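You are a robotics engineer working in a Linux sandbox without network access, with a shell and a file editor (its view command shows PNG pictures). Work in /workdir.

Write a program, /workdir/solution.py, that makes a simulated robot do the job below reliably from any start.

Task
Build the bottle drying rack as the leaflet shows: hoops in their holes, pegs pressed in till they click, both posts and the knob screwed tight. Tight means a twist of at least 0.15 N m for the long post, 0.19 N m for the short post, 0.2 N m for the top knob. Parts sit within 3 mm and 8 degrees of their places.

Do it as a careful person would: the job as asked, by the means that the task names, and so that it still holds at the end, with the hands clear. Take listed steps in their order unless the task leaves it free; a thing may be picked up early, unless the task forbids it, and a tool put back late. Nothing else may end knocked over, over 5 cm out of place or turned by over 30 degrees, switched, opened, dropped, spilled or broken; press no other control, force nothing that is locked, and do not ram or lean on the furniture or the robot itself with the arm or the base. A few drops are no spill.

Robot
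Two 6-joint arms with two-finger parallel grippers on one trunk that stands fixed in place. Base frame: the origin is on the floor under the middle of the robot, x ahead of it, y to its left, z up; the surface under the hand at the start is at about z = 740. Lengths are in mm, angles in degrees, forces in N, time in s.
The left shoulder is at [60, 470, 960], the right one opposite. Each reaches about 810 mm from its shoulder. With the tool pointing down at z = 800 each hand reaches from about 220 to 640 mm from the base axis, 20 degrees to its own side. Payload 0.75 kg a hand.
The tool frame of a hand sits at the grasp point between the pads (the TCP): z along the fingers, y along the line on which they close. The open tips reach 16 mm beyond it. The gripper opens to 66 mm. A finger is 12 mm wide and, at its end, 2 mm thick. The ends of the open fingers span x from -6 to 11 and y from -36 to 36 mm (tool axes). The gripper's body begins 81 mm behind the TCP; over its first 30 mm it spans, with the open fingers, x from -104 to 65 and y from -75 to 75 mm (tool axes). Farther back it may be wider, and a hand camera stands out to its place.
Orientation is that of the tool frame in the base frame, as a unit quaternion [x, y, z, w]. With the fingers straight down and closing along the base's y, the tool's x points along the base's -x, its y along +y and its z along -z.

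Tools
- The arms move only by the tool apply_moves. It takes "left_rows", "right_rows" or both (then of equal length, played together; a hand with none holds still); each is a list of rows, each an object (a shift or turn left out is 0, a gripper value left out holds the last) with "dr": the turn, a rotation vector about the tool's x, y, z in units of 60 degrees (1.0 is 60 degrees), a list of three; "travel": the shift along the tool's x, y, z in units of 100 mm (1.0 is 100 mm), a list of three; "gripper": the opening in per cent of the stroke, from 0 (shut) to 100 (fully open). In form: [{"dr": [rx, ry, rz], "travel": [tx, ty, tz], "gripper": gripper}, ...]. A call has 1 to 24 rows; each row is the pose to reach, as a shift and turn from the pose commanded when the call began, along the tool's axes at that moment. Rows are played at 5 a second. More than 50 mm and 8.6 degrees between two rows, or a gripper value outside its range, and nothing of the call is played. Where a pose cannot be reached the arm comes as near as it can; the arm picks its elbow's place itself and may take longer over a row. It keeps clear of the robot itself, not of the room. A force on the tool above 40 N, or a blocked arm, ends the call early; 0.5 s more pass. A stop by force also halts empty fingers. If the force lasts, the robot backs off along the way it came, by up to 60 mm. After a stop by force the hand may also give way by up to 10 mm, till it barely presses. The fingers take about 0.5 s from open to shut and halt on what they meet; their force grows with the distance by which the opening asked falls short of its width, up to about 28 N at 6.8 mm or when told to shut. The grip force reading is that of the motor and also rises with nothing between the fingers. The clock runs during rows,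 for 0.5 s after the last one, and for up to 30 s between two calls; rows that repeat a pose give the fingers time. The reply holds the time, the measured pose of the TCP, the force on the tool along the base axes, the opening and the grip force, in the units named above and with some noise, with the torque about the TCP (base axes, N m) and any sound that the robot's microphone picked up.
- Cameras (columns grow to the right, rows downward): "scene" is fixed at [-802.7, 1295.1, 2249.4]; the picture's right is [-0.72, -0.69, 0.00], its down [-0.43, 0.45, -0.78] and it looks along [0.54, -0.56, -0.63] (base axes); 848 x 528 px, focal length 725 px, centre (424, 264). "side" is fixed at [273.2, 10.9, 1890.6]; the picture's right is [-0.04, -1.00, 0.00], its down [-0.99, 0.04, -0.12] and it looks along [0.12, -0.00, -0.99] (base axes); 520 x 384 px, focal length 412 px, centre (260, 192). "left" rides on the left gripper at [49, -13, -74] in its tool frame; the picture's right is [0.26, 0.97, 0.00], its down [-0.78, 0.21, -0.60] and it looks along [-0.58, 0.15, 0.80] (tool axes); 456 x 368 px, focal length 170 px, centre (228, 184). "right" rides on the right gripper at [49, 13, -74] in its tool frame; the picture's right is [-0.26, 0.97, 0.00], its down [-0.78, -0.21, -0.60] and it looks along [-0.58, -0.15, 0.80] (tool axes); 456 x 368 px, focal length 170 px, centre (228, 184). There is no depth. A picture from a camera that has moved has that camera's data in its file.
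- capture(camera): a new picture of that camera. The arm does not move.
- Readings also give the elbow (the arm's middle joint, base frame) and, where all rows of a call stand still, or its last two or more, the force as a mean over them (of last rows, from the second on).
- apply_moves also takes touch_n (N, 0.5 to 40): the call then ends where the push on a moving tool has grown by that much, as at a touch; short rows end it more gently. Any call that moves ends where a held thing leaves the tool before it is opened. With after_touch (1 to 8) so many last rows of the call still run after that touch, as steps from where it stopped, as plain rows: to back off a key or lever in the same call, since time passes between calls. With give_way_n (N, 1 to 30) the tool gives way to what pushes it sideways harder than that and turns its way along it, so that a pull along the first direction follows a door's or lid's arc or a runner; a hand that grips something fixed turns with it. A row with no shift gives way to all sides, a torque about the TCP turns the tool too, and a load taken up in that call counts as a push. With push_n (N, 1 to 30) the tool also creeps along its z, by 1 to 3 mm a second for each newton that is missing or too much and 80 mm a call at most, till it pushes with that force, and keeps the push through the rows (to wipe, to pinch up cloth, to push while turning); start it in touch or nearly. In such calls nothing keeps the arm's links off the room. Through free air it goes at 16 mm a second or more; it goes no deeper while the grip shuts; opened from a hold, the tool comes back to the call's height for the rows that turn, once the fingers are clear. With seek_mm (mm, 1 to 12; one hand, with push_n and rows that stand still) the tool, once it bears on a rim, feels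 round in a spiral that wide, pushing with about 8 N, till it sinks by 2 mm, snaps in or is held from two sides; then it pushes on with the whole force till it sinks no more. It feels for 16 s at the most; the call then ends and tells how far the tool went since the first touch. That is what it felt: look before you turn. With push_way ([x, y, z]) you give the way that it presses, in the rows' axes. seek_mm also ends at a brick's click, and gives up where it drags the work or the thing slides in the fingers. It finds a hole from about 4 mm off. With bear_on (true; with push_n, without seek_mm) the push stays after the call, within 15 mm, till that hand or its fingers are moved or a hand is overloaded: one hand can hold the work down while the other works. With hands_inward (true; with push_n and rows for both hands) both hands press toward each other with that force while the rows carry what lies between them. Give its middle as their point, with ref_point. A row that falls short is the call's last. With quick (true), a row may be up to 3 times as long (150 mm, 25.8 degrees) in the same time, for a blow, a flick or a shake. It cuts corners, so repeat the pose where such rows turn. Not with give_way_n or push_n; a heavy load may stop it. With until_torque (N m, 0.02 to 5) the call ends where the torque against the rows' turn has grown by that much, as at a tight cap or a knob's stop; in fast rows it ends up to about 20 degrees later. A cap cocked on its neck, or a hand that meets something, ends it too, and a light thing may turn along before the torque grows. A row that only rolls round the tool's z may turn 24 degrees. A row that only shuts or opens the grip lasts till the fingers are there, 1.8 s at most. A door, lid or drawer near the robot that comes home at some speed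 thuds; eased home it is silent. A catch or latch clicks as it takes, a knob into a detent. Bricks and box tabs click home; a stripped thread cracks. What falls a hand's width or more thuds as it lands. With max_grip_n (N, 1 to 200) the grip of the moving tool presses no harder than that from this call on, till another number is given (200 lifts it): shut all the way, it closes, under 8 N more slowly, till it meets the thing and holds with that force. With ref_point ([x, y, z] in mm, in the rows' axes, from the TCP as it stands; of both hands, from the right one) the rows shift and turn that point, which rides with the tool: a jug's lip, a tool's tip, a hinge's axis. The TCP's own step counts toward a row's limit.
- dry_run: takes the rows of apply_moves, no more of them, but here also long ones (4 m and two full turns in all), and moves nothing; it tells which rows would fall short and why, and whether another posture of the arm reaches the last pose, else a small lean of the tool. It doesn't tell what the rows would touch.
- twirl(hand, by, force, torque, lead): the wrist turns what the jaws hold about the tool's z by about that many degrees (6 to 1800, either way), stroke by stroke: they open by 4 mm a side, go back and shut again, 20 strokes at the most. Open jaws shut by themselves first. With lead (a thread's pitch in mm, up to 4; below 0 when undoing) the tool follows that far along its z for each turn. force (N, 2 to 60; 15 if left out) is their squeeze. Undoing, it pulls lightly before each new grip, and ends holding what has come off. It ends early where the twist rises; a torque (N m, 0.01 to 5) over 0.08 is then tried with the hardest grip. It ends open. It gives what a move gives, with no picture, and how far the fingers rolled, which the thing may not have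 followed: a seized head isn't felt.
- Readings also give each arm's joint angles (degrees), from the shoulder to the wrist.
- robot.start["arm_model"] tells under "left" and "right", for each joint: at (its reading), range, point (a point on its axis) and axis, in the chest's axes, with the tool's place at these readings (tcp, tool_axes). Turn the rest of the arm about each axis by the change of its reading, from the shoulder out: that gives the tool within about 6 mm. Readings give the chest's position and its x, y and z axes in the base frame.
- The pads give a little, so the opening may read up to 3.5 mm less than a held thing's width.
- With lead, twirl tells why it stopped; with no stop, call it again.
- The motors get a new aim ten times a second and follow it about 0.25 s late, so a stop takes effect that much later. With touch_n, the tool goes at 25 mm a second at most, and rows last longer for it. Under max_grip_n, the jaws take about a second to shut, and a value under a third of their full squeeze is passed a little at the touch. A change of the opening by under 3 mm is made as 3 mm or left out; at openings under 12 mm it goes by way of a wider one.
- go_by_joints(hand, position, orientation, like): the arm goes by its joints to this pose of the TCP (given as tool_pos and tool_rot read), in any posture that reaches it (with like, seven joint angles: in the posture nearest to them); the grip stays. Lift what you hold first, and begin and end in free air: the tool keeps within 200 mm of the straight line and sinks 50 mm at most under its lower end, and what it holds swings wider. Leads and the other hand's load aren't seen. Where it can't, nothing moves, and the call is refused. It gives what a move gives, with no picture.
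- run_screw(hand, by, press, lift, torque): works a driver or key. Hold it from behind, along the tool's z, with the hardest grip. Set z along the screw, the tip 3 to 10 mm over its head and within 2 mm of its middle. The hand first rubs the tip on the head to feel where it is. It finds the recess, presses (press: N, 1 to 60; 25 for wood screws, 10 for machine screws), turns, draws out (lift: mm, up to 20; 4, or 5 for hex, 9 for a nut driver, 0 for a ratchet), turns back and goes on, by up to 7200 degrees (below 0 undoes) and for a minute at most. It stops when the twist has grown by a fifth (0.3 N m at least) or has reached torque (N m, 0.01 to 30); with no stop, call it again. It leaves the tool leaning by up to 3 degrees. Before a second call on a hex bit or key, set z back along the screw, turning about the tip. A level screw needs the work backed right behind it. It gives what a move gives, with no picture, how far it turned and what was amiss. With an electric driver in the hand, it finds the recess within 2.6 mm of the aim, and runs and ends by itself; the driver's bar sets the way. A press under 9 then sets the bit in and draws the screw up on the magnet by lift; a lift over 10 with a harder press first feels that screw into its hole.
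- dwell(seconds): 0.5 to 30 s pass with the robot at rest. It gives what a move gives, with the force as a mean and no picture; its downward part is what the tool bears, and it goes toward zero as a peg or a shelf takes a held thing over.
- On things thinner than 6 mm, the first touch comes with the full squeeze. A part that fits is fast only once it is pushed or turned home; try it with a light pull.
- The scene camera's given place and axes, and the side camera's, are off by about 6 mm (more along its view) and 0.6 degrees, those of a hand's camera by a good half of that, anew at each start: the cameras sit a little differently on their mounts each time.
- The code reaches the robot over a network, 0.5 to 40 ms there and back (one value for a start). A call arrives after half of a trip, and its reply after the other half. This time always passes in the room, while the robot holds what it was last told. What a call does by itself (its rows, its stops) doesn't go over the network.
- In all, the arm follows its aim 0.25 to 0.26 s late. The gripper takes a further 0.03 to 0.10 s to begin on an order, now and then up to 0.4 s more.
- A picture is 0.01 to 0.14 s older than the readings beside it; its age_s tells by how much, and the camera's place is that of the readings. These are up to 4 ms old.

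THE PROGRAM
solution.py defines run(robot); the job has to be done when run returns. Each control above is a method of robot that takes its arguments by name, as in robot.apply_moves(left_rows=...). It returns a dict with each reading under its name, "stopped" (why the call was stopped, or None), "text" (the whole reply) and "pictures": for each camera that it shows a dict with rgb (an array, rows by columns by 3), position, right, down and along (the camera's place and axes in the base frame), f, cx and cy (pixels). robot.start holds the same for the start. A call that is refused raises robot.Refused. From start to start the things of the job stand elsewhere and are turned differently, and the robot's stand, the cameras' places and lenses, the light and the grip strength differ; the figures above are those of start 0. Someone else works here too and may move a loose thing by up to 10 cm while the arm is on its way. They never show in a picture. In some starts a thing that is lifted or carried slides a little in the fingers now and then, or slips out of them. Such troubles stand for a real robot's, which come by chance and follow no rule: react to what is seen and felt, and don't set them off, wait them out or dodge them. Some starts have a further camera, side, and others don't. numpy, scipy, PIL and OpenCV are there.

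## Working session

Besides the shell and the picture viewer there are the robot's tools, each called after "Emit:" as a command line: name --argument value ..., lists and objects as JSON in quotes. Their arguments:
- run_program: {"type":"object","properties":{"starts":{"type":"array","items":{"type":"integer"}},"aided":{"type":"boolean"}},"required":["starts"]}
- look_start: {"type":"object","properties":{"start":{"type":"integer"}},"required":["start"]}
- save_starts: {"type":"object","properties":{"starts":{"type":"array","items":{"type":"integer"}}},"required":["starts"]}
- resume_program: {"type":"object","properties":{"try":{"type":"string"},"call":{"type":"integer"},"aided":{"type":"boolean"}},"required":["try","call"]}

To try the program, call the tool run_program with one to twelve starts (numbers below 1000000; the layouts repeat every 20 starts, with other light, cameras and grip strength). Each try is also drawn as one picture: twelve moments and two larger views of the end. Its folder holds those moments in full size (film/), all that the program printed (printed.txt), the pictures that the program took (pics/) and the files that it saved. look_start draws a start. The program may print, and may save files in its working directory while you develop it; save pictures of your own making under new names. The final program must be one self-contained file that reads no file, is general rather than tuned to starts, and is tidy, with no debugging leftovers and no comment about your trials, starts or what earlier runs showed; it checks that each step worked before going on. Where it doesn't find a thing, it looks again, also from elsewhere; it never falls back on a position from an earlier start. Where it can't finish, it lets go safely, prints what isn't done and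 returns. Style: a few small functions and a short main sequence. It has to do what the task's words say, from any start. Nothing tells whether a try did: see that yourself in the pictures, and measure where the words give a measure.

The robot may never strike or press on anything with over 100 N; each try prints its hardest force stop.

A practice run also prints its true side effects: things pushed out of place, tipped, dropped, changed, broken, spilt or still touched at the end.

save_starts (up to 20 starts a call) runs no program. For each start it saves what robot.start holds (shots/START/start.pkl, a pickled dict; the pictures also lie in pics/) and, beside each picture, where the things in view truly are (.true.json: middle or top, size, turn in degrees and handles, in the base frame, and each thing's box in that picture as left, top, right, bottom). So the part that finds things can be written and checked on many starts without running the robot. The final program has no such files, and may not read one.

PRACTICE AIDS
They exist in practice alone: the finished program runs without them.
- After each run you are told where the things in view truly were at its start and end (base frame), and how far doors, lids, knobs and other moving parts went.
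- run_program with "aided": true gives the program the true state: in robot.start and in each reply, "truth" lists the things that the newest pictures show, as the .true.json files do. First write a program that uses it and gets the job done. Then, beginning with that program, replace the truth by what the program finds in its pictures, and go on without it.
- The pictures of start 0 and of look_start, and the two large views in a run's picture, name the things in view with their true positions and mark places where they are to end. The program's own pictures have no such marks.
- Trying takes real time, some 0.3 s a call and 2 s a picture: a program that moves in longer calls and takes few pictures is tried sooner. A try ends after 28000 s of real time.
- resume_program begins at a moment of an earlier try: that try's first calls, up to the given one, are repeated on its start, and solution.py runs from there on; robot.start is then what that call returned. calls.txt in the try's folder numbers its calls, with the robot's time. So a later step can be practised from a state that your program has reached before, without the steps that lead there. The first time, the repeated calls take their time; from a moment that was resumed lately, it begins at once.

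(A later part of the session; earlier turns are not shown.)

Emit:
run_program --starts '[217,220,221,222,224,226,230,231,235,239]' --aided true

```text
start 217: the program ran to its end; ended at 1291 s after 770 calls; force stops 0; side effects: none; picture: runs/026_start217/film.png
truly, at the start (base frame, mm): rack base middle [450.0, -71.0, 755.0], turned -81.0 degrees; lid hoop middle [302.0, 338.0, 783.0], turned -89.0 degrees; lid hoop middle [303.0, 268.0, 783.0], turned -89.0 degrees; lid hoop middle [304.0, 198.0, 783.0], turned -89.0 degrees; yellow crown middle [385.0, -381.0, 761.0], turned -13.0 degrees; blue crown middle [347.0, -484.0, 761.0], turned -91.0 degrees; long green peg middle [467.0, 341.0, 817.0], turned -89.0 degrees; long green peg middle [468.0, 271.0, 817.0], turned -89.0 degrees; long green peg middle [469.0, 201.0, 817.0], turned -89.0 degrees; short orange peg middle [397.0, 340.0, 789.0], turned -89.0 degrees; short orange peg middle [398.0, 270.0, 789.0], turned -89.0 degrees; short orange peg middle [399.0, 200.0, 789.0], turned -89.0 degrees; long post middle [470.0, -347.0, 804.0], turned -91.0 degrees; short post middle [346.0, -342.0, 758.0], turned -176.0 degrees; top knob middle [466.0, -497.0, 761.0], turned -91.0 degrees; peg insert middle [373.0, 269.0, 749.0], turned -89.0 degrees
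truly, at the end (base frame, mm): rack base middle [315.0, -85.0, 755.0], turned -104.0 degrees; lid hoop middle [255.0, -132.0, 795.0], turned -104.0 degrees; lid hoop middle [245.0, -170.0, 795.0], turned -104.0 degrees; lid hoop middle [236.0, -209.0, 795.0], turned -104.0 degrees; yellow crown middle [328.0, -196.0, 868.0], turned 73.0 degrees; blue crown middle [328.0, -197.0, 937.0], turned -15.0 degrees; long green peg middle [399.0, 43.0, 829.0], turned -150.0 degrees; long green peg middle [383.0, -20.0, 829.0], turned -107.0 degrees; long green peg middle [367.0, -83.0, 829.0], turned -135.0 degrees; short orange peg middle [307.0, 67.0, 801.0], turned -137.0 degrees; short orange peg middle [291.0, 4.0, 801.0], turned -124.0 degrees; short orange peg middle [275.0, -59.0, 802.0], turned -119.0 degrees; long post middle [328.0, -197.0, 817.0], turned 13.0 degrees; short post middle [328.0, -197.0, 906.0], turned 34.0 degrees; top knob middle [328.0, -197.0, 951.0], turned 101.0 degrees; tree insert middle [401.0, -416.0, 744.0], turned -93.0 degrees
screw_on: the short post lies the other way round
screw_on: <lambda>() takes 3 positional arguments but 4 were given
screw_on: <lambda>() takes 3 positional arguments but 4 were given

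start 220: the program ran to its end; ended at 2351 s after 1231 calls; force stops 0; side effects: none; picture: runs/026_start220/film.png
truly, at the start (base frame, mm): rack base middle [428.0, 7.0, 755.0], turned -84.0 degrees; lid hoop middle [379.0, 459.0, 783.0], turned -109.0 degrees; lid hoop middle [356.0, 392.0, 783.0], turned -109.0 degrees; lid hoop middle [333.0, 326.0, 783.0], turned -109.0 degrees; yellow crown middle [385.0, -275.0, 761.0], turned -90.0 degrees; blue crown middle [417.0, -370.0, 761.0], turned 78.0 degrees; long green peg middle [535.0, 405.0, 817.0], turned -109.0 degrees; long green peg middle [512.0, 339.0, 817.0], turned -109.0 degrees; long green peg middle [490.0, 273.0, 817.0], turned -109.0 degrees; short orange peg middle [469.0, 428.0, 789.0], turned -109.0 degrees; short orange peg middle [446.0, 362.0, 789.0], turned -109.0 degrees; short orange peg middle [423.0, 295.0, 789.0], turned -109.0 degrees; long post middle [525.0, -245.0, 804.0], turned -90.0 degrees; short post middle [363.0, -499.0, 753.0], turned 149.0 degrees; top knob middle [465.0, -241.0, 761.0], turned 119.0 degrees; peg insert middle [422.0, 370.0, 749.0], turned -109.0 degrees
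truly, at the end (base frame, mm): rack base middle [407.0, 3.0, 755.0], turned -116.0 degrees; lid hoop middle [303.0, -101.0, 795.0], turned -116.0 degrees; lid hoop middle [338.0, -30.0, 795.0], turned -116.0 degrees; lid hoop middle [320.0, -65.0, 795.0], turned -116.0 degrees; yellow crown middle [397.0, -109.0, 868.0], turned -27.0 degrees; blue crown middle [397.0, -109.0, 937.0], turned 148.0 degrees; long green peg middle [536.0, 403.0, 817.0], turned -109.0 degrees; long green peg middle [513.0, 337.0, 817.0], turned -109.0 degrees; long green peg middle [490.0, 271.0, 817.0], turned -109.0 degrees; short orange peg middle [482.0, 374.0, 753.0], turned 174.0 degrees; short orange peg middle [447.0, 360.0, 789.0], turned -109.0 degrees; short orange peg middle [424.0, 294.0, 789.0], turned -109.0 degrees; long post middle [396.0, -109.0, 817.0], turned -1.0 degrees; short post middle [396.0, -109.0, 906.0], turned 25.0 degrees; top knob middle [396.0, -109.0, 951.0], turned -75.0 degrees; peg insert middle [424.0, 368.0, 749.0], turned -109.0 degrees
press_peg: dropped
press_peg: <lambda>() takes 3 positional arguments but 4 were given
press_peg: <lambda>() takes 3 positional arguments but 4 were given
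press_peg: <lambda>() takes 3 positional arguments but 4 were given
press_peg: <lambda>() takes 3 positional arguments but 4 were given
press_peg: <lambda>() takes 3 positional arguments but 4 were given
press_peg: <lambda>() takes 3 positional arguments but 4 were given
press_peg: <lambda>() takes 3 positional arguments but 4 were given
press_peg: <lambda>() takes 3 positional arguments but 4 were given
press_peg: <lambda>() takes 3 positional arguments but 4 were given
press_peg: <lambda>() takes 3 positional arguments but 4 were given
press_peg: <lambda>() takes 3 positional arguments but 4 were given
press_peg: <lambda>() takes 3 positional arguments but 4 were given
press_peg: <lambda>() takes 3 positional arguments but 4 were given
press_peg: <lambda>() takes 3 positional arguments but 4 were given
press_peg: <lambda>() takes 3 positional arguments but 4 were given
press_peg: <lambda>() takes 3 positional arguments but 4 were given
press_peg: <lambda>() takes 3 positional arguments but 4 were given
press_peg: <lambda>() takes 3 positional arguments but 4 were given
press_peg: <lambda>() takes 3 positional arguments but 4 were given
press_peg: <lambda>() takes 3 positional arguments but 4 were given
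press_peg: <lambda>() takes 3 positional arguments but 4 were given
press_peg: <lambda>() takes 3 positional arguments but 4 were given
press_peg: <lambda>() takes 3 positional arguments but 4 were given
press_peg: <lambda>() takes 3 positional arguments but 4 were given
press_peg: <lambda>() takes 3 positional arguments but 4 were given
press_peg: <lambda>() takes 3 positional arguments but 4 were given
press_peg: <lambda>() takes 3 positional arguments but 4 were given
press_peg: <lambda>() takes 3 positional arguments but 4 were given
press_peg: <lambda>() takes 3 positional arguments but 4 were given
screw_on: <lambda>() takes 3 positional arguments but 4 were given
set_crown: the blue crown is not where it was seen
set_crown: dropped

start 221: the program ran to its end; ended at 1240 s after 757 calls; force stops 0; side effects: none; picture: runs/026_start221/film.png
truly, at the start (base frame, mm): rack base middle [565.0, 74.0, 755.0], turned -99.0 degrees; lid hoop middle [409.0, 486.0, 783.0], turned -85.0 degrees; lid hoop middle [415.0, 416.0, 783.0], turned -85.0 degrees; lid hoop middle [421.0, 347.0, 783.0], turned -85.0 degrees; yellow crown middle [467.0, -219.0, 761.0], turned 97.0 degrees; blue crown middle [455.0, -335.0, 761.0], turned -90.0 degrees; long green peg middle [574.0, 500.0, 817.0], turned -85.0 degrees; long green peg middle [579.0, 430.0, 817.0], turned -85.0 degrees; long green peg middle [585.0, 361.0, 817.0], turned -85.0 degrees; short orange peg middle [504.0, 494.0, 789.0], turned -85.0 degrees; short orange peg middle [510.0, 424.0, 789.0], turned -85.0 degrees; short orange peg middle [516.0, 355.0, 789.0], turned -85.0 degrees; long post middle [575.0, -195.0, 804.0], turned -90.0 degrees; short post middle [461.0,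 -446.0, 753.0], turned 126.0 degrees; top knob middle [536.0, -416.0, 756.0], turned -44.0 degrees; peg insert middle [485.0, 422.0, 749.0], turned -85.0 degrees
truly, at the end (base frame, mm): rack base middle [373.0, 29.0, 755.0], turned -96.0 degrees; lid hoop middle [321.0, -26.0, 795.0], turned -96.0 degrees; lid hoop middle [317.0, -66.0, 795.0], turned -95.0 degrees; lid hoop middle [313.0, -106.0, 795.0], turned -96.0 degrees; yellow crown middle [403.0, -80.0, 868.0], turned 172.0 degrees; blue crown middle [402.0, -79.0, 937.0], turned -6.0 degrees; long green peg middle [437.0, 168.0, 829.0], turned -152.0 degrees; long green peg middle [431.0, 104.0, 829.0], turned -150.0 degrees; long green peg middle [424.0, 39.0, 829.0], turned -125.0 degrees; short orange peg middle [342.0, 178.0, 802.0], turned -137.0 degrees; short orange peg middle [336.0, 113.0, 801.0], turned -130.0 degrees; short orange peg middle [330.0, 48.0, 801.0], turned -140.0 degrees; long post middle [403.0, -79.0, 817.0], turned 45.0 degrees; short post middle [403.0, -79.0, 906.0], turned 137.0 degrees; top knob middle [403.0, -79.0, 951.0], turned 88.0 degrees; peg insert middle [479.0, 422.0, 749.0], turned -85.0 degrees
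press_peg: dropped
screw_on: dropped
screw_on: <lambda>() takes 3 positional arguments but 4 were given

start 222: the program ran to its end; ended at 1183 s after 694 calls; force stops 0; side effects: none; picture: runs/026_start222/film.png
truly, at the start (base frame, mm): rack base middle [426.0, -90.0, 755.0], turned -84.0 degrees; lid hoop middle [327.0, 353.0, 783.0], turned -91.0 degrees; lid hoop middle [326.0, 283.0, 783.0], turned -91.0 degrees; lid hoop middle [325.0, 213.0, 783.0], turned -91.0 degrees; yellow crown middle [372.0, -383.0, 761.0], turned 104.0 degrees; blue crown middle [388.0, -481.0, 761.0], turned 177.0 degrees; long green peg middle [492.0, 352.0, 817.0], turned -91.0 degrees; long green peg middle [491.0, 282.0, 817.0], turned -91.0 degrees; long green peg middle [490.0, 212.0, 817.0], turned -91.0 degrees; short orange peg middle [422.0, 352.0, 789.0], turned -91.0 degrees; short orange peg middle [421.0, 282.0, 789.0], turned -91.0 degrees; short orange peg middle [420.0, 212.0, 789.0], turned -91.0 degrees; long post middle [475.0, -345.0, 804.0], turned -90.0 degrees; short post middle [274.0, -130.0, 753.0], turned 99.0 degrees; top knob middle [417.0, -574.0, 756.0], turned 22.0 degrees; peg insert middle [396.0, 283.0, 749.0], turned -91.0 degrees
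truly, at the end (base frame, mm): rack base middle [368.0, -38.0, 755.0], turned -128.0 degrees; lid hoop middle [295.0, -57.0, 795.0], turned -128.0 degrees; lid hoop middle [271.0, -89.0, 795.0], turned -128.0 degrees; lid hoop middle [246.0, -121.0, 795.0], turned -128.0 degrees; yellow crown middle [336.0, -146.0, 868.0], turned 142.0 degrees; blue crown middle [336.0, -146.0, 937.0], turned -128.0 degrees; long green peg middle [496.0, 47.0, 829.0], turned -122.0 degrees; long green peg middle [457.0, -5.0, 829.0], turned -129.0 degrees; long green peg middle [417.0, -57.0, 829.0], turned 113.0 degrees; short orange peg middle [421.0, 105.0, 802.0], turned -111.0 degrees; short orange peg middle [381.0, 53.0, 801.0], turned -102.0 degrees; short orange peg middle [342.0, 1.0, 802.0], turned -109.0 degrees; long post middle [336.0, -146.0, 817.0], turned 40.0 degrees; short post middle [336.0, -146.0, 906.0], turned -5.0 degrees; top knob middle [336.0, -146.0, 951.0], turned -85.0 degrees; tree insert middle [389.0, -414.0, 744.0], turned -90.0 degrees
press_peg: dropped
screw_on: dropped

start 224: the program ran to its end; ended at 1662 s after 977 calls; force stops 1, the hardest at 50 N; side effects: none; picture: runs/026_start224/film.png
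truly, at the start (base frame, mm): rack base middle [382.0, 36.0, 755.0], turned -93.0 degrees; lid hoop middle [293.0, 451.0, 783.0], turned -88.0 degrees; lid hoop middle [295.0, 381.0, 783.0], turned -88.0 degrees; lid hoop middle [297.0, 311.0, 783.0], turned -88.0 degrees; yellow crown middle [335.0, -275.0, 761.0], turned -90.0 degrees; blue crown middle [355.0, -385.0, 761.0], turned -90.0 degrees; long green peg middle [458.0, 455.0, 817.0], turned -88.0 degrees; long green peg middle [460.0, 385.0, 817.0], turned -88.0 degrees; long green peg middle [461.0, 315.0, 817.0], turned -88.0 degrees; short orange peg middle [388.0, 453.0, 789.0], turned -88.0 degrees; short orange peg middle [390.0, 383.0, 789.0], turned -88.0 degrees; short orange peg middle [391.0, 313.0, 789.0], turned -88.0 degrees; long post middle [475.0, -245.0, 804.0], turned -90.0 degrees; short post middle [595.0, -287.0, 753.0], turned 132.0 degrees; top knob middle [361.0, -499.0, 756.0], turned 97.0 degrees; peg insert middle [365.0, 383.0, 749.0], turned -88.0 degrees
truly, at the end (base frame, mm): rack base middle [357.0, 33.0, 755.0], turned -103.0 degrees; lid hoop middle [298.0, -15.0, 795.0], turned -103.0 degrees; lid hoop middle [289.0, -54.0, 795.0], turned -103.0 degrees; lid hoop middle [280.0, -93.0, 795.0], turned -103.0 degrees; yellow crown middle [373.0, -78.0, 868.0], turned -14.0 degrees; blue crown middle [373.0, -78.0, 937.0], turned -15.0 degrees; long green peg middle [438.0, 163.0, 829.0], turned -130.0 degrees; long green peg middle [423.0, 100.0, 829.0], turned -101.0 degrees; long green peg middle [409.0, 36.0, 829.0], turned -134.0 degrees; short orange peg middle [345.0, 184.0, 802.0], turned -144.0 degrees; short orange peg middle [331.0, 121.0, 801.0],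 turned -134.0 degrees; short orange peg middle [316.0, 58.0, 802.0], turned 170.0 degrees; long post middle [373.0, -78.0, 817.0], turned 6.0 degrees; short post middle [373.0, -78.0, 906.0], turned -156.0 degrees; top knob middle [373.0, -78.0, 951.0], turned -150.0 degrees; peg insert middle [363.0, 382.0, 749.0], turned -88.0 degrees
press_peg: dropped
press_peg: <lambda>() takes 3 positional arguments but 4 were given
screw_on: <lambda>() takes 3 positional arguments but 4 were given
screw_on: the right arm finds no clear way
screw_on: the right hand is held up
screw_on: dropped
screw_on: the right arm stopped in row 3 (right hand): the force on the tool passed its limit at 50 N (the readings are from after the stop); the commanded pose is now the measured one
screw_on: the top knob is not where it was seen
screw_on: <lambda>() takes 3 positional arguments but 4 were given

start 226: the program ran to its end; ended at 1211 s after 723 calls; force stops 0; side effects: none; picture: runs/026_start226/film.png
truly, at the start (base frame, mm): rack base middle [458.0, -32.0, 755.0], turned -63.0 degrees; lid hoop middle [362.0, 388.0, 783.0], turned -87.0 degrees; lid hoop middle [366.0, 318.0, 783.0], turned -87.0 degrees; lid hoop middle [370.0, 248.0, 783.0], turned -87.0 degrees; yellow crown middle [383.0, -329.0, 761.0], turned -90.0 degrees; blue crown middle [403.0, -439.0, 761.0], turned -90.0 degrees; long green peg middle [527.0, 397.0, 817.0], turned -87.0 degrees; long green peg middle [531.0, 327.0, 817.0], turned -87.0 degrees; long green peg middle [535.0, 257.0, 817.0], turned -87.0 degrees; short orange peg middle [457.0, 393.0, 789.0], turned -87.0 degrees; short orange peg middle [461.0, 323.0, 789.0], turned -87.0 degrees; short orange peg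 middle [465.0, 253.0, 789.0], turned -87.0 degrees; long post middle [523.0, -299.0, 804.0], turned -90.0 degrees; short post middle [523.0, -374.0, 784.0], turned -90.0 degrees; top knob middle [523.0, -449.0, 761.0], turned -90.0 degrees; peg insert middle [436.0, 322.0, 749.0], turned -87.0 degrees
truly, at the end (base frame, mm): rack base middle [398.0, 0.0, 755.0], turned -123.0 degrees; lid hoop middle [326.0, -24.0, 795.0], turned -123.0 degrees; lid hoop middle [303.0, -57.0, 795.0], turned -123.0 degrees; lid hoop middle [281.0, -91.0, 795.0], turned 57.0 degrees; yellow crown middle [373.0, -109.0, 868.0], turned 55.0 degrees; blue crown middle [373.0, -109.0, 937.0], turned -34.0 degrees; long green peg middle [519.0, 93.0, 829.0], turned -122.0 degrees; long green peg middle [484.0, 39.0, 829.0], turned -122.0 degrees; long green peg middle [448.0, -15.0, 829.0], turned -121.0 degrees; short orange peg middle [440.0, 146.0, 802.0], turned -123.0 degrees; short orange peg middle [404.0, 92.0, 802.0], turned -128.0 degrees; short orange peg middle [368.0, 37.0, 801.0], turned -120.0 degrees; long post middle [373.0, -110.0, 817.0], turned -28.0 degrees; short post middle [373.0, -110.0, 906.0], turned 0.0 degrees; top knob middle [373.0, -110.0, 951.0], turned 104.0 degrees; tree insert middle [438.0, -374.0, 744.0], turned -90.0 degrees
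set_hoop: dropped
set_crown: dropped

start 230: the program ran to its end; ended at 1273 s after 732 calls; force stops 0; side effects: none; picture: runs/026_start230/film.png
truly, at the start (base frame, mm): rack base middle [434.0, -30.0, 755.0], turned -93.0 degrees; lid hoop middle [344.0, 426.0, 783.0], turned -106.0 degrees; lid hoop middle [324.0, 359.0, 783.0], turned -106.0 degrees; lid hoop middle [304.0, 292.0, 783.0], turned -106.0 degrees; yellow crown middle [342.0, -305.0, 761.0], turned -177.0 degrees; blue crown middle [384.0, -432.0, 761.0], turned 4.0 degrees; long green peg middle [502.0, 380.0, 817.0], turned -106.0 degrees; long green peg middle [482.0, 312.0, 817.0], turned -106.0 degrees; long green peg middle [463.0, 245.0, 817.0], turned -106.0 degrees; short orange peg middle [435.0, 399.0, 789.0], turned -106.0 degrees; short orange peg middle [415.0, 332.0, 789.0], turned -106.0 degrees; short orange peg middle [395.0, 265.0, 789.0], turned -106.0 degrees; long post middle [475.0, -295.0, 804.0], turned -90.0 degrees; short post middle [639.0, -252.0, 753.0], turned -125.0 degrees; top knob middle [425.0, -562.0, 756.0], turned 138.0 degrees; peg insert middle [391.0, 339.0, 749.0], turned -106.0 degrees
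truly, at the end (base frame, mm): rack base middle [341.0, 19.0, 755.0], turned -103.0 degrees; lid hoop middle [272.0, -67.0, 795.0], turned -103.0 degrees; lid hoop middle [282.0, -28.0, 795.0], turned -103.0 degrees; lid hoop middle [263.0, -106.0, 795.0], turned -103.0 degrees; yellow crown middle [355.0, -92.0, 868.0], turned -105.0 degrees; blue crown middle [356.0, -92.0, 937.0], turned 76.0 degrees; long green peg middle [408.0, 86.0, 829.0], turned -168.0 degrees; long green peg middle [424.0, 149.0, 829.0], turned -97.0 degrees; long green peg middle [393.0, 22.0, 830.0], turned -133.0 degrees; short orange peg middle [316.0, 108.0, 802.0], turned -159.0 degrees; short orange peg middle [331.0, 171.0, 802.0], turned -129.0 degrees; short orange peg middle [301.0, 44.0, 802.0], turned -133.0 degrees; long post middle [356.0, -92.0, 817.0], turned 15.0 degrees; short post middle [356.0, -92.0, 906.0], turned 19.0 degrees; top knob middle [356.0, -92.0, 951.0], turned -4.0 degrees; tree insert middle [390.0, -370.0, 744.0], turned -90.0 degrees
set_hoop: dropped
set_hoop: <lambda>() takes 3 positional arguments but 4 were given
set_crown: dropped

start 231: the program ran to its end; ended at 1597 s after 920 calls; force stops 0; side effects: none; picture: runs/026_start231/film.png
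truly, at the start (base frame, mm): rack base middle [407.0, 87.0, 755.0], turned -88.0 degrees; lid hoop middle [295.0, 482.0, 783.0], turned -91.0 degrees; lid hoop middle [294.0, 412.0, 783.0], turned -91.0 degrees; lid hoop middle [293.0, 342.0, 783.0], turned -91.0 degrees; yellow crown middle [344.0, -204.0, 761.0], turned 69.0 degrees; blue crown middle [382.0, -326.0, 761.0], turned 161.0 degrees; long green peg middle [460.0, 480.0, 817.0], turned -91.0 degrees; long green peg middle [459.0, 410.0, 817.0], turned -91.0 degrees; long green peg middle [458.0, 340.0, 817.0], turned -91.0 degrees; short orange peg middle [390.0, 481.0, 789.0], turned -91.0 degrees; short orange peg middle [389.0, 411.0, 789.0], turned -91.0 degrees; short orange peg middle [388.0, 341.0, 789.0], turned -91.0 degrees; long post middle [475.0, -195.0, 804.0], turned -90.0 degrees; short post middle [563.0, -27.0, 753.0], turned -108.0 degrees; top knob middle [393.0, -461.0, 756.0], turned 123.0 degrees; peg insert middle [364.0, 411.0, 749.0], turned -91.0 degrees
truly, at the end (base frame, mm): rack base middle [334.0, 51.0, 755.0], turned -101.0 degrees; lid hoop middle [277.0, 1.0, 795.0], turned -101.0 degrees; lid hoop middle [269.0, -38.0, 795.0], turned -101.0 degrees; lid hoop middle [262.0, -77.0, 795.0], turned 79.0 degrees; yellow crown middle [354.0, -59.0, 868.0], turned 167.0 degrees; blue crown middle [354.0, -59.0, 937.0], turned -101.0 degrees; long green peg middle [411.0, 184.0, 829.0], turned -124.0 degrees; long green peg middle [399.0, 120.0, 829.0], turned -107.0 degrees; long green peg middle [386.0, 56.0, 829.0], turned 111.0 degrees; short orange peg middle [318.0, 202.0, 802.0], turned -139.0 degrees; short orange peg middle [306.0, 138.0, 802.0], turned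 -134.0 degrees; short orange peg middle [293.0, 74.0, 801.0], turned -133.0 degrees; long post middle [354.0, -60.0, 817.0], turned 86.0 degrees; short post middle [354.0, -60.0, 906.0], turned 24.0 degrees; top knob middle [354.0, -60.0, 951.0], turned -35.0 degrees; peg insert middle [362.0, 412.0, 749.0], turned -90.0 degrees
set_hoop: the left hand is held up
press_peg: dropped
press_peg: the green peg lies the other way round
press_peg: the green peg lies the other way round
press_peg: <lambda>() takes 3 positional arguments but 4 were given
screw_on: dropped
screw_on: <lambda>() takes 3 positional arguments but 4 were given

start 235: the program ran to its end; ended at 1326 s after 778 calls; force stops 0; side effects: none; picture: runs/026_start235/film.png
truly, at the start (base frame, mm): rack base middle [419.0, 21.0, 755.0], turned -71.0 degrees; lid hoop middle [351.0, 426.0, 783.0], turned -88.0 degrees; lid hoop middle [353.0, 356.0, 783.0], turned -88.0 degrees; lid hoop middle [355.0, 286.0, 783.0], turned -88.0 degrees; yellow crown middle [385.0, -275.0, 761.0], turned -90.0 degrees; blue crown middle [452.0, -375.0, 761.0], turned -153.0 degrees; long green peg middle [516.0, 431.0, 817.0], turned -88.0 degrees; long green peg middle [518.0, 361.0, 817.0], turned -88.0 degrees; long green peg middle [520.0, 291.0, 817.0], turned -88.0 degrees; short orange peg middle [446.0, 429.0, 789.0], turned -88.0 degrees; short orange peg middle [448.0, 359.0, 789.0], turned -88.0 degrees; short orange peg middle [450.0, 289.0, 789.0], turned -88.0 degrees; long post middle [525.0, -245.0, 804.0], turned -90.0 degrees; short post middle [480.0, -250.0, 758.0], turned -138.0 degrees; top knob middle [361.0, -407.0, 761.0], turned -102.0 degrees; peg insert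 middle [423.0, 358.0, 749.0], turned -88.0 degrees
truly, at the end (base frame, mm): rack base middle [401.0, 27.0, 755.0], turned -114.0 degrees; lid hoop middle [334.0, -9.0, 795.0], turned -114.0 degrees; lid hoop middle [317.0, -45.0, 795.0], turned -114.0 degrees; lid hoop middle [301.0, -81.0, 795.0], turned 66.0 degrees; yellow crown middle [394.0, -85.0, 868.0], turned -27.0 degrees; blue crown middle [394.0, -85.0, 937.0], turned -116.0 degrees; long green peg middle [506.0, 138.0, 829.0], turned -115.0 degrees; long green peg middle [479.0, 79.0, 829.0], turned -112.0 degrees; long green peg middle [452.0, 20.0, 829.0], turned -100.0 degrees; short orange peg middle [420.0, 178.0, 802.0], turned -119.0 degrees; short orange peg middle [393.0, 118.0, 802.0], turned -126.0 degrees; short orange peg middle [366.0, 59.0, 802.0], turned -105.0 degrees; long post middle [394.0, -85.0, 817.0], turned 14.0 degrees; short post middle [394.0, -85.0, 906.0], turned 62.0 degrees; top knob middle [394.0, -85.0, 951.0], turned 80.0 degrees; peg insert middle [419.0, 359.0, 749.0], turned -89.0 degrees
press_peg: dropped
set_crown: dropped
screw_on: the short post is not where it was seen
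screw_on: <lambda>() takes 3 positional arguments but 4 were given

start 239: the program ran to its end; ended at 1422 s after 834 calls; force stops 0; side effects: none; picture: runs/026_start239/film.png
truly, at the start (base frame, mm): rack base middle [467.0, -32.0, 755.0], turned -71.0 degrees; lid hoop middle [344.0, 385.0, 783.0], turned -86.0 degrees; lid hoop middle [349.0, 315.0, 783.0], turned -86.0 degrees; lid hoop middle [355.0, 246.0, 783.0], turned -86.0 degrees; yellow crown middle [410.0, -304.0, 761.0], turned -120.0 degrees; blue crown middle [434.0, -426.0, 761.0], turned 77.0 degrees; long green peg middle [509.0, 397.0, 817.0], turned -86.0 degrees; long green peg middle [514.0, 327.0, 817.0], turned -86.0 degrees; long green peg middle [519.0, 258.0, 817.0], turned -86.0 degrees; short orange peg middle [439.0, 392.0, 789.0], turned -86.0 degrees; short orange peg middle [444.0, 322.0, 789.0], turned -86.0 degrees; short orange peg middle [449.0, 252.0, 789.0], turned -86.0 degrees; long post middle [525.0, -295.0, 804.0], turned -90.0 degrees; short post middle [525.0, -370.0, 784.0], turned -90.0 degrees; top knob middle [459.0, -548.0, 756.0], turned 124.0 degrees; peg insert middle [419.0, 320.0, 749.0], turned -86.0 degrees
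truly, at the end (base frame, mm): rack base middle [414.0, -3.0, 755.0], turned -124.0 degrees; lid hoop middle [341.0, -27.0, 795.0], turned -124.0 degrees; lid hoop middle [319.0, -60.0, 795.0], turned -124.0 degrees; lid hoop middle [296.0, -93.0, 795.0], turned 56.0 degrees; yellow crown middle [388.0, -112.0, 868.0], turned -126.0 degrees; blue crown middle [388.0, -113.0, 937.0], turned 144.0 degrees; long green peg middle [537.0, 88.0, 829.0], turned -132.0 degrees; long green peg middle [500.0, 35.0, 829.0], turned -122.0 degrees; long green peg middle [463.0, -19.0, 829.0], turned -129.0 degrees; short orange peg middle [458.0, 142.0, 801.0], turned -98.0 degrees; short orange peg middle [422.0, 88.0, 801.0], turned -123.0 degrees; short orange peg middle [385.0, 35.0, 801.0], turned -97.0 degrees; long post middle [388.0, -112.0, 817.0], turned 6.0 degrees; short post middle [388.0, -112.0, 906.0], turned 104.0 degrees; top knob middle [388.0, -112.0, 951.0], turned -22.0 degrees; peg insert middle [416.0, 324.0, 749.0], turned -85.0 degrees
set_hoop: dropped
screw_on: dropped
screw_on: <lambda>() takes 3 positional arguments but 4 were given
screw_on: <lambda>() takes 3 positional arguments but 4 were given
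```

```bash
cd /workdir; ls; ls src dev runs; wc -l src/*; cat dev/hooks.py
```

```text
dev
pics
runs
shots
solution.py
src
start0
view
dev:
armdata.pkl
build.py
cache
dims.py
ds.py
e.py
ed.py
g0.py
g1.py
g2.py
g3.py
g4.py
g5.py
g6.py
g7.py
g8.py
head0.py
hooks.py
k0.py
k1.py
k2.py
k3.py
k4.py
k5.py
lib.py
mk.py
mont.py
mounts.pkl
o1.py
o10.py
o11.py
o12.py
o13.py
o2.py
o3.py
o4.py
o5.py
o6.py
o7.py
o8.py
o9.py
off.py
p0.py
p1.py
p2.py
p2a.txt
p2b.txt
p2x.py
p2y.py
p2z.py
p3.py
p3a.txt
p3b.txt
p3x.py
p4.py
p4x.py
p4y.py
p5.py
pk.py
q.py
q1.py
q2.py
q3.py
q4.py
q5.py
rp.py
rs.py
s1.py
s2.py
s3.py
src_015
st.py
summ.py
sv.py
t.py
t0.py
t1.py
t2.py
t3.py
t4.py
t_a1.py
t_e1.py
t_e2.py
t_e3.py
t_e4.py
t_k1.py
t_m1.py
t_m2.py
t_q.py
t_servo.py
t_servo2.py
t_survey.py
top.py
tq.py
v0.py
v1.py
v10.py
v11.py
v2.py
v3.py
v4.py
v5.py
v6.py
v7.py
v8.py
v9.py
w1.py
w2.py
w3.py
w4.py
w5.py
w6.py
w7.py
x1.py
x2.py

runs:
002_start17
003_start0
004_start13
004_start4
005_start1
006_start1
007_start0
007_start2
007_start3
007_start4
007_start5
007_start6
007_start7
007_start8
008_start4
009_start4
010_start4
011_start4
012_start4
013_start1
013_start10
013_start11
013_start12
013_start13
013_start14
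013_start15
013_start16
013_start17
013_start18
013_start19
013_start9
014_start19
014_start6
015_start0
015_start11
015_start15
015_start16
015_start17
015_start2
015_start3
015_start4
015_start8
015_start9
016_start100
016_start101
016_start103
016_start104
016_start106
016_start108
016_start109
016_start114
016_start116
016_start117
017_start108
018_start108
019_start10
019_start11
019_start12
019_start15
019_start16
019_start17
019_start2
019_start4
019_start5
019_start7
020_start0
021_start23
021_start25
021_start27
021_start28
021_start29
021_start32
021_start33
021_start34
021_start37
021_start38
022_start40
022_start41
022_start42
022_start43
022_start44
022_start45
022_start46
022_start47
022_start49
022_start50
022_start51
022_start53
023_start200
023_start201
023_start202
023_start203
023_start204
023_start205
023_start206
023_start207
023_start208
023_start209
024_start205
025_start210
025_start211
025_start212
025_start213
025_start214
025_start215
025_start216
025_start217
025_start218
025_start219
026_start217
026_start220
026_start221
026_start222
026_start224
026_start226
026_start230
026_start231
026_start235
026_start239

src:
10_geometry.py
20_shapes.py
30_vision.py
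35_search.py
40_arm.py
45_calibration.py
50_world.py
60_handling.py
62_survey.py
65_base.py
70_steps.py
80_main.py
   93 src/10_geometry.py
  154 src/20_shapes.py
  224 src/30_vision.py
   69 src/35_search.py
  168 src/40_arm.py
   88 src/45_calibration.py
  172 src/50_world.py
  311 src/60_handling.py
   84 src/62_survey.py
  193 src/65_base.py
  272 src/70_steps.py
   81 src/80_main.py
 1909 total
import pickle, time, traceback, sys
np.set_printoptions(precision=1,suppress=True,linewidth=200)
_LOGF=[None]; _R=[None]; _DEPTH=[0]
def log(*a):
    if _LOGF[0] is None: _LOGF[0]=open('log.txt','w')
    r=_R[0]
    print('%4d %5.0f'%(len(r.calls)-1,r.t) if r else '',' '*_DEPTH[0],*a,file=_LOGF[0],flush=True)
class Rec:
    """records calls"""
    def __init__(s,robot):
        s._r=robot; s.start=robot.start; s.Refused=robot.Refused; s.calls=[('start',{},robot.start)]; s.truth=robot.start.get('truth'); s.t=0; s.known={}; _R[0]=s
    def __getattr__(s,n):
        def f(**k):
            r=getattr(s._r,n)(**k); s.calls.append((n,k,r)); s.t=r.get('t',s.t)
            if r.get('truth'): s.truth=r['truth']
            h=[l for l in r.get('text','').split('\n') if 'heard' in l]
            h+=[l[-90:] for l in r.get('text','').split('\n') if 'out of reach' in l]
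            if h or r.get('stopped'): log('!!',h,r.get('stopped'))
            return r
        return f
    def save(s): pickle.dump(s.calls,open('log.pkl','wb'))
def xyw(pose): return np.r_[pose[:3,3],bearing(pose[:,0]),lean(pose)]
def _spy(name,before=None,after=None,cls=None):
    f=getattr(cls,name) if cls else globals()[name]
    def g(*a,**k):
        t0=time.process_time()
        if before: m=before(*a,**k); m is None or log(name,m)
        _DEPTH[0]+=1
        try: r=f(*a,**k)
        except Trouble as e:
            _DEPTH[0]-=1
            if not hasattr(e,'told'): e.told=1; log('TROUBLE in',name,e)
            raise
        _DEPTH[0]-=1
        if after:
            m=after(r,*a,**k); dt=time.process_time()-t0
            m is None or log(name,'->',m,'cpu%.0f'%dt if dt>4 else '')
        return r
    g.__name__=name
    if cls: setattr(cls,name,g)
    else: globals()[name]=g
def _tr(name): return [(t['centre'],t['yaw'],t['tilt']) for t in (_R[0].truth or []) if name.split()[-1] in t['name'] and name.split()[0] in t['name']]
def _near(bench,part):
    c=[t for t in _tr(part.name)]
    return min(c,key=lambda t:norm(np.subtract(t[0][:2],part.place[:2]))) if c and part.pose is not None else c
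def _st(a): return 'F %s T %.2f open %.1f'%(a.force,a.twist,a.opening)
_fit=fit; _last={'fit':''}
def fit(pictures,scene,loose,*a,**k):
    b={t:t.pose for t in loose}; r=_fit(pictures,scene,loose,*a,**k)
    _last['fit']=' '.join('%s %.2f/%d d%s'%(t.name,*r[t],np.r_[t.pose[:3,3]-b[t][:3,3],norm(to_six(inv(b[t])@t.pose)[3:])]) for t in loose)
    return r
_glance=glance
def glance(*a,**k):
    try: return _glance(*a,**k)
    finally: log('glance',_last.get('fit'))
_seat={}
def _err(a):
    if not a.held or 'seat' not in _seat: return ''
    return 'foot %s'%((a.pose@inv(a.grasp))[:3,3]-(_seat['bench'].base.pose@_seat['seat'])[:3,3])
def _pk(bench,arm,seat,*a): _seat.update(bench=bench,seat=seat); return arm.held.name
def snap(B):
    T=[B.base,B.leaflet,B.mat,B.insert,*B.parts]
    return dict(poses=[t.pose for t in T],seats=[p.seat for p in B.parts],area=B.area,arms={a.name:(a.offsets,a.mount,a.cast,B.parts.index(a.held) if a.held else None,a.grasp) for a in (B.left,B.right)})
_S={}; _B=[None]
_spy('__init__',lambda b,r:_B.__setitem__(0,b),None,Bench)
_spy('look',lambda a:_S.__setitem__(len(_R[0].calls),snap(_B[0])),None,Arm)
_spy('locate_parts',None,lambda r,b,P:'%s base %s'%([(p.name,None if p.pose is None else xyw(p.pose).round()) for p in b.loose() if p.pose is None or lean(p.pose)>10],xyw(b.base.pose)))
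_spy('best_pulls',None,lambda r,b,n:(n,xyw(b.base.pose),overreach(b,flat(b.base.place),flat(b.base.pose[:,0])),len(r)))
_spy('drag',lambda b,a,g,m:(a.name,carry(g,(3,0,12)),np.round(m),'tilt %.0f'%(180-lean(g))),lambda r,b,a,g,m:(xyw(b.base.pose),_last['fit'],_tr('rack base')))
_spy('pick',lambda b,a,p,g:(a.name,p.name,xyw(p.pose),'tilt %.0f'%(180-lean(g)),g[:3,3].round()),lambda r,b,a,p,g:_st(a))
_spy('grip',lambda a,o:None if o else ('tips',carry(a.pose,[(3,a.opening/2,16),(3,-a.opening/2,16)])[:,2]),None,Arm)
_spy('bring_near',None,lambda r,b,p:(p.name,r) if p.pose is not None and lean(p.pose)>45 or r else None)
_spy('pecks',_pk)
def _crowns():
    b=_tr('rack base')
    return b and [(n[0],wrap(t[1]-b[0][1],90)) for n in('yellow crown','blue crown') for t in _tr(n) if t[0][2]>860]
def _hoops(): return [t[2] for t in _tr('hoop')]
_spy('misfit',None,lambda r,b,p,s,P:(p.name,s[0,3],None if r is None else (to_six(r),'mid %.1f'%carry(r,p.middle)[0]),_last['fit'].split()[-5 if 0 else len(p.name.split())],_hoops() if 'hoop' in p.name else _crowns()))
_spy('pinch',lambda b,h,e:h.seat[0,3])
_spy('let_go',lambda a:(_err(a),_st(a)) if a.held and a.held.seat is not None else None)
_spy('play',None,lambda r,a,P,*x,**k:(_err(a),_st(a)) if a.held and a.held.seat is not None else None,Arm)
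_spy('move',None,lambda r,a,S,*x,**k:'step q6 %.0f '%a.joints[5]+_st(a) if len(S)==3 and S[0][5]==5 else None,Arm)
_spy('seen_height',None,lambda r,b,a:'%.1f'%(r-(a.pose@inv(a.grasp))[2,3]))
_spy('is_fast',None,lambda r,b,a:r)
_spy('hunt',None,lambda r,b,p,P:None if r[0]>.66 and lean(r[1])<10 else (p.name,'%.2f'%r[0],r[1] is None or xyw(r[1]).round(),_tr(p.name)))
_spy('stroke',None,lambda r,b,p:'%.2f'%r)
_spy('push',lambda a,g:_err(a),lambda r,a,g:_err(a)+_st(a),Arm)
_spy('press',None,lambda r,a,g,f:'%g '%f+_err(a)+_st(a),Arm)
_g=[0]
_spy('check_grip',lambda b,a,p:_g.__setitem__(0,a.grasp),lambda r,b,a,p:(_last['fit'],'slid',to_six(_g[0]@inv(a.grasp))[[0,1,2]],'%.0f'%lean(_g[0]@inv(a.grasp))))
_spy('put_down',lambda b,a,p:xyw(p),lambda r,b,a,p:'done')
_spy('roll',None,lambda r,a,ang,*x,**k:'%.0f %s q6 %.0f '%(ang,r,a.joints[5])+_err(a)+_st(a) if k else None,Arm)
_spy('travel'); _spy('plan',None,lambda r,*a:'none' if r is None else None)
_spy('recover',lambda b,n:n,lambda r,b,n:'ok')
_spy('screw_on',lambda b,p:p.name,lambda r,b,p:(_B[0].right.look() and _tr(p.name),_crowns(),_tr('rack base')))
for _n in ('set_hoop','press_peg','set_crown','start_thread','survey','count_parts','straighten_hoops'): _spy(_n,None,lambda r,*a:'ok')
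_run=run
def run(robot):
    robot=Rec(robot)
    try: _run(robot); log('END')
    except Exception: log(traceback.format_exc()); print('CRASH')
    finally: robot.save(); pickle.dump(_S,open('snaps.pkl','wb'))
```

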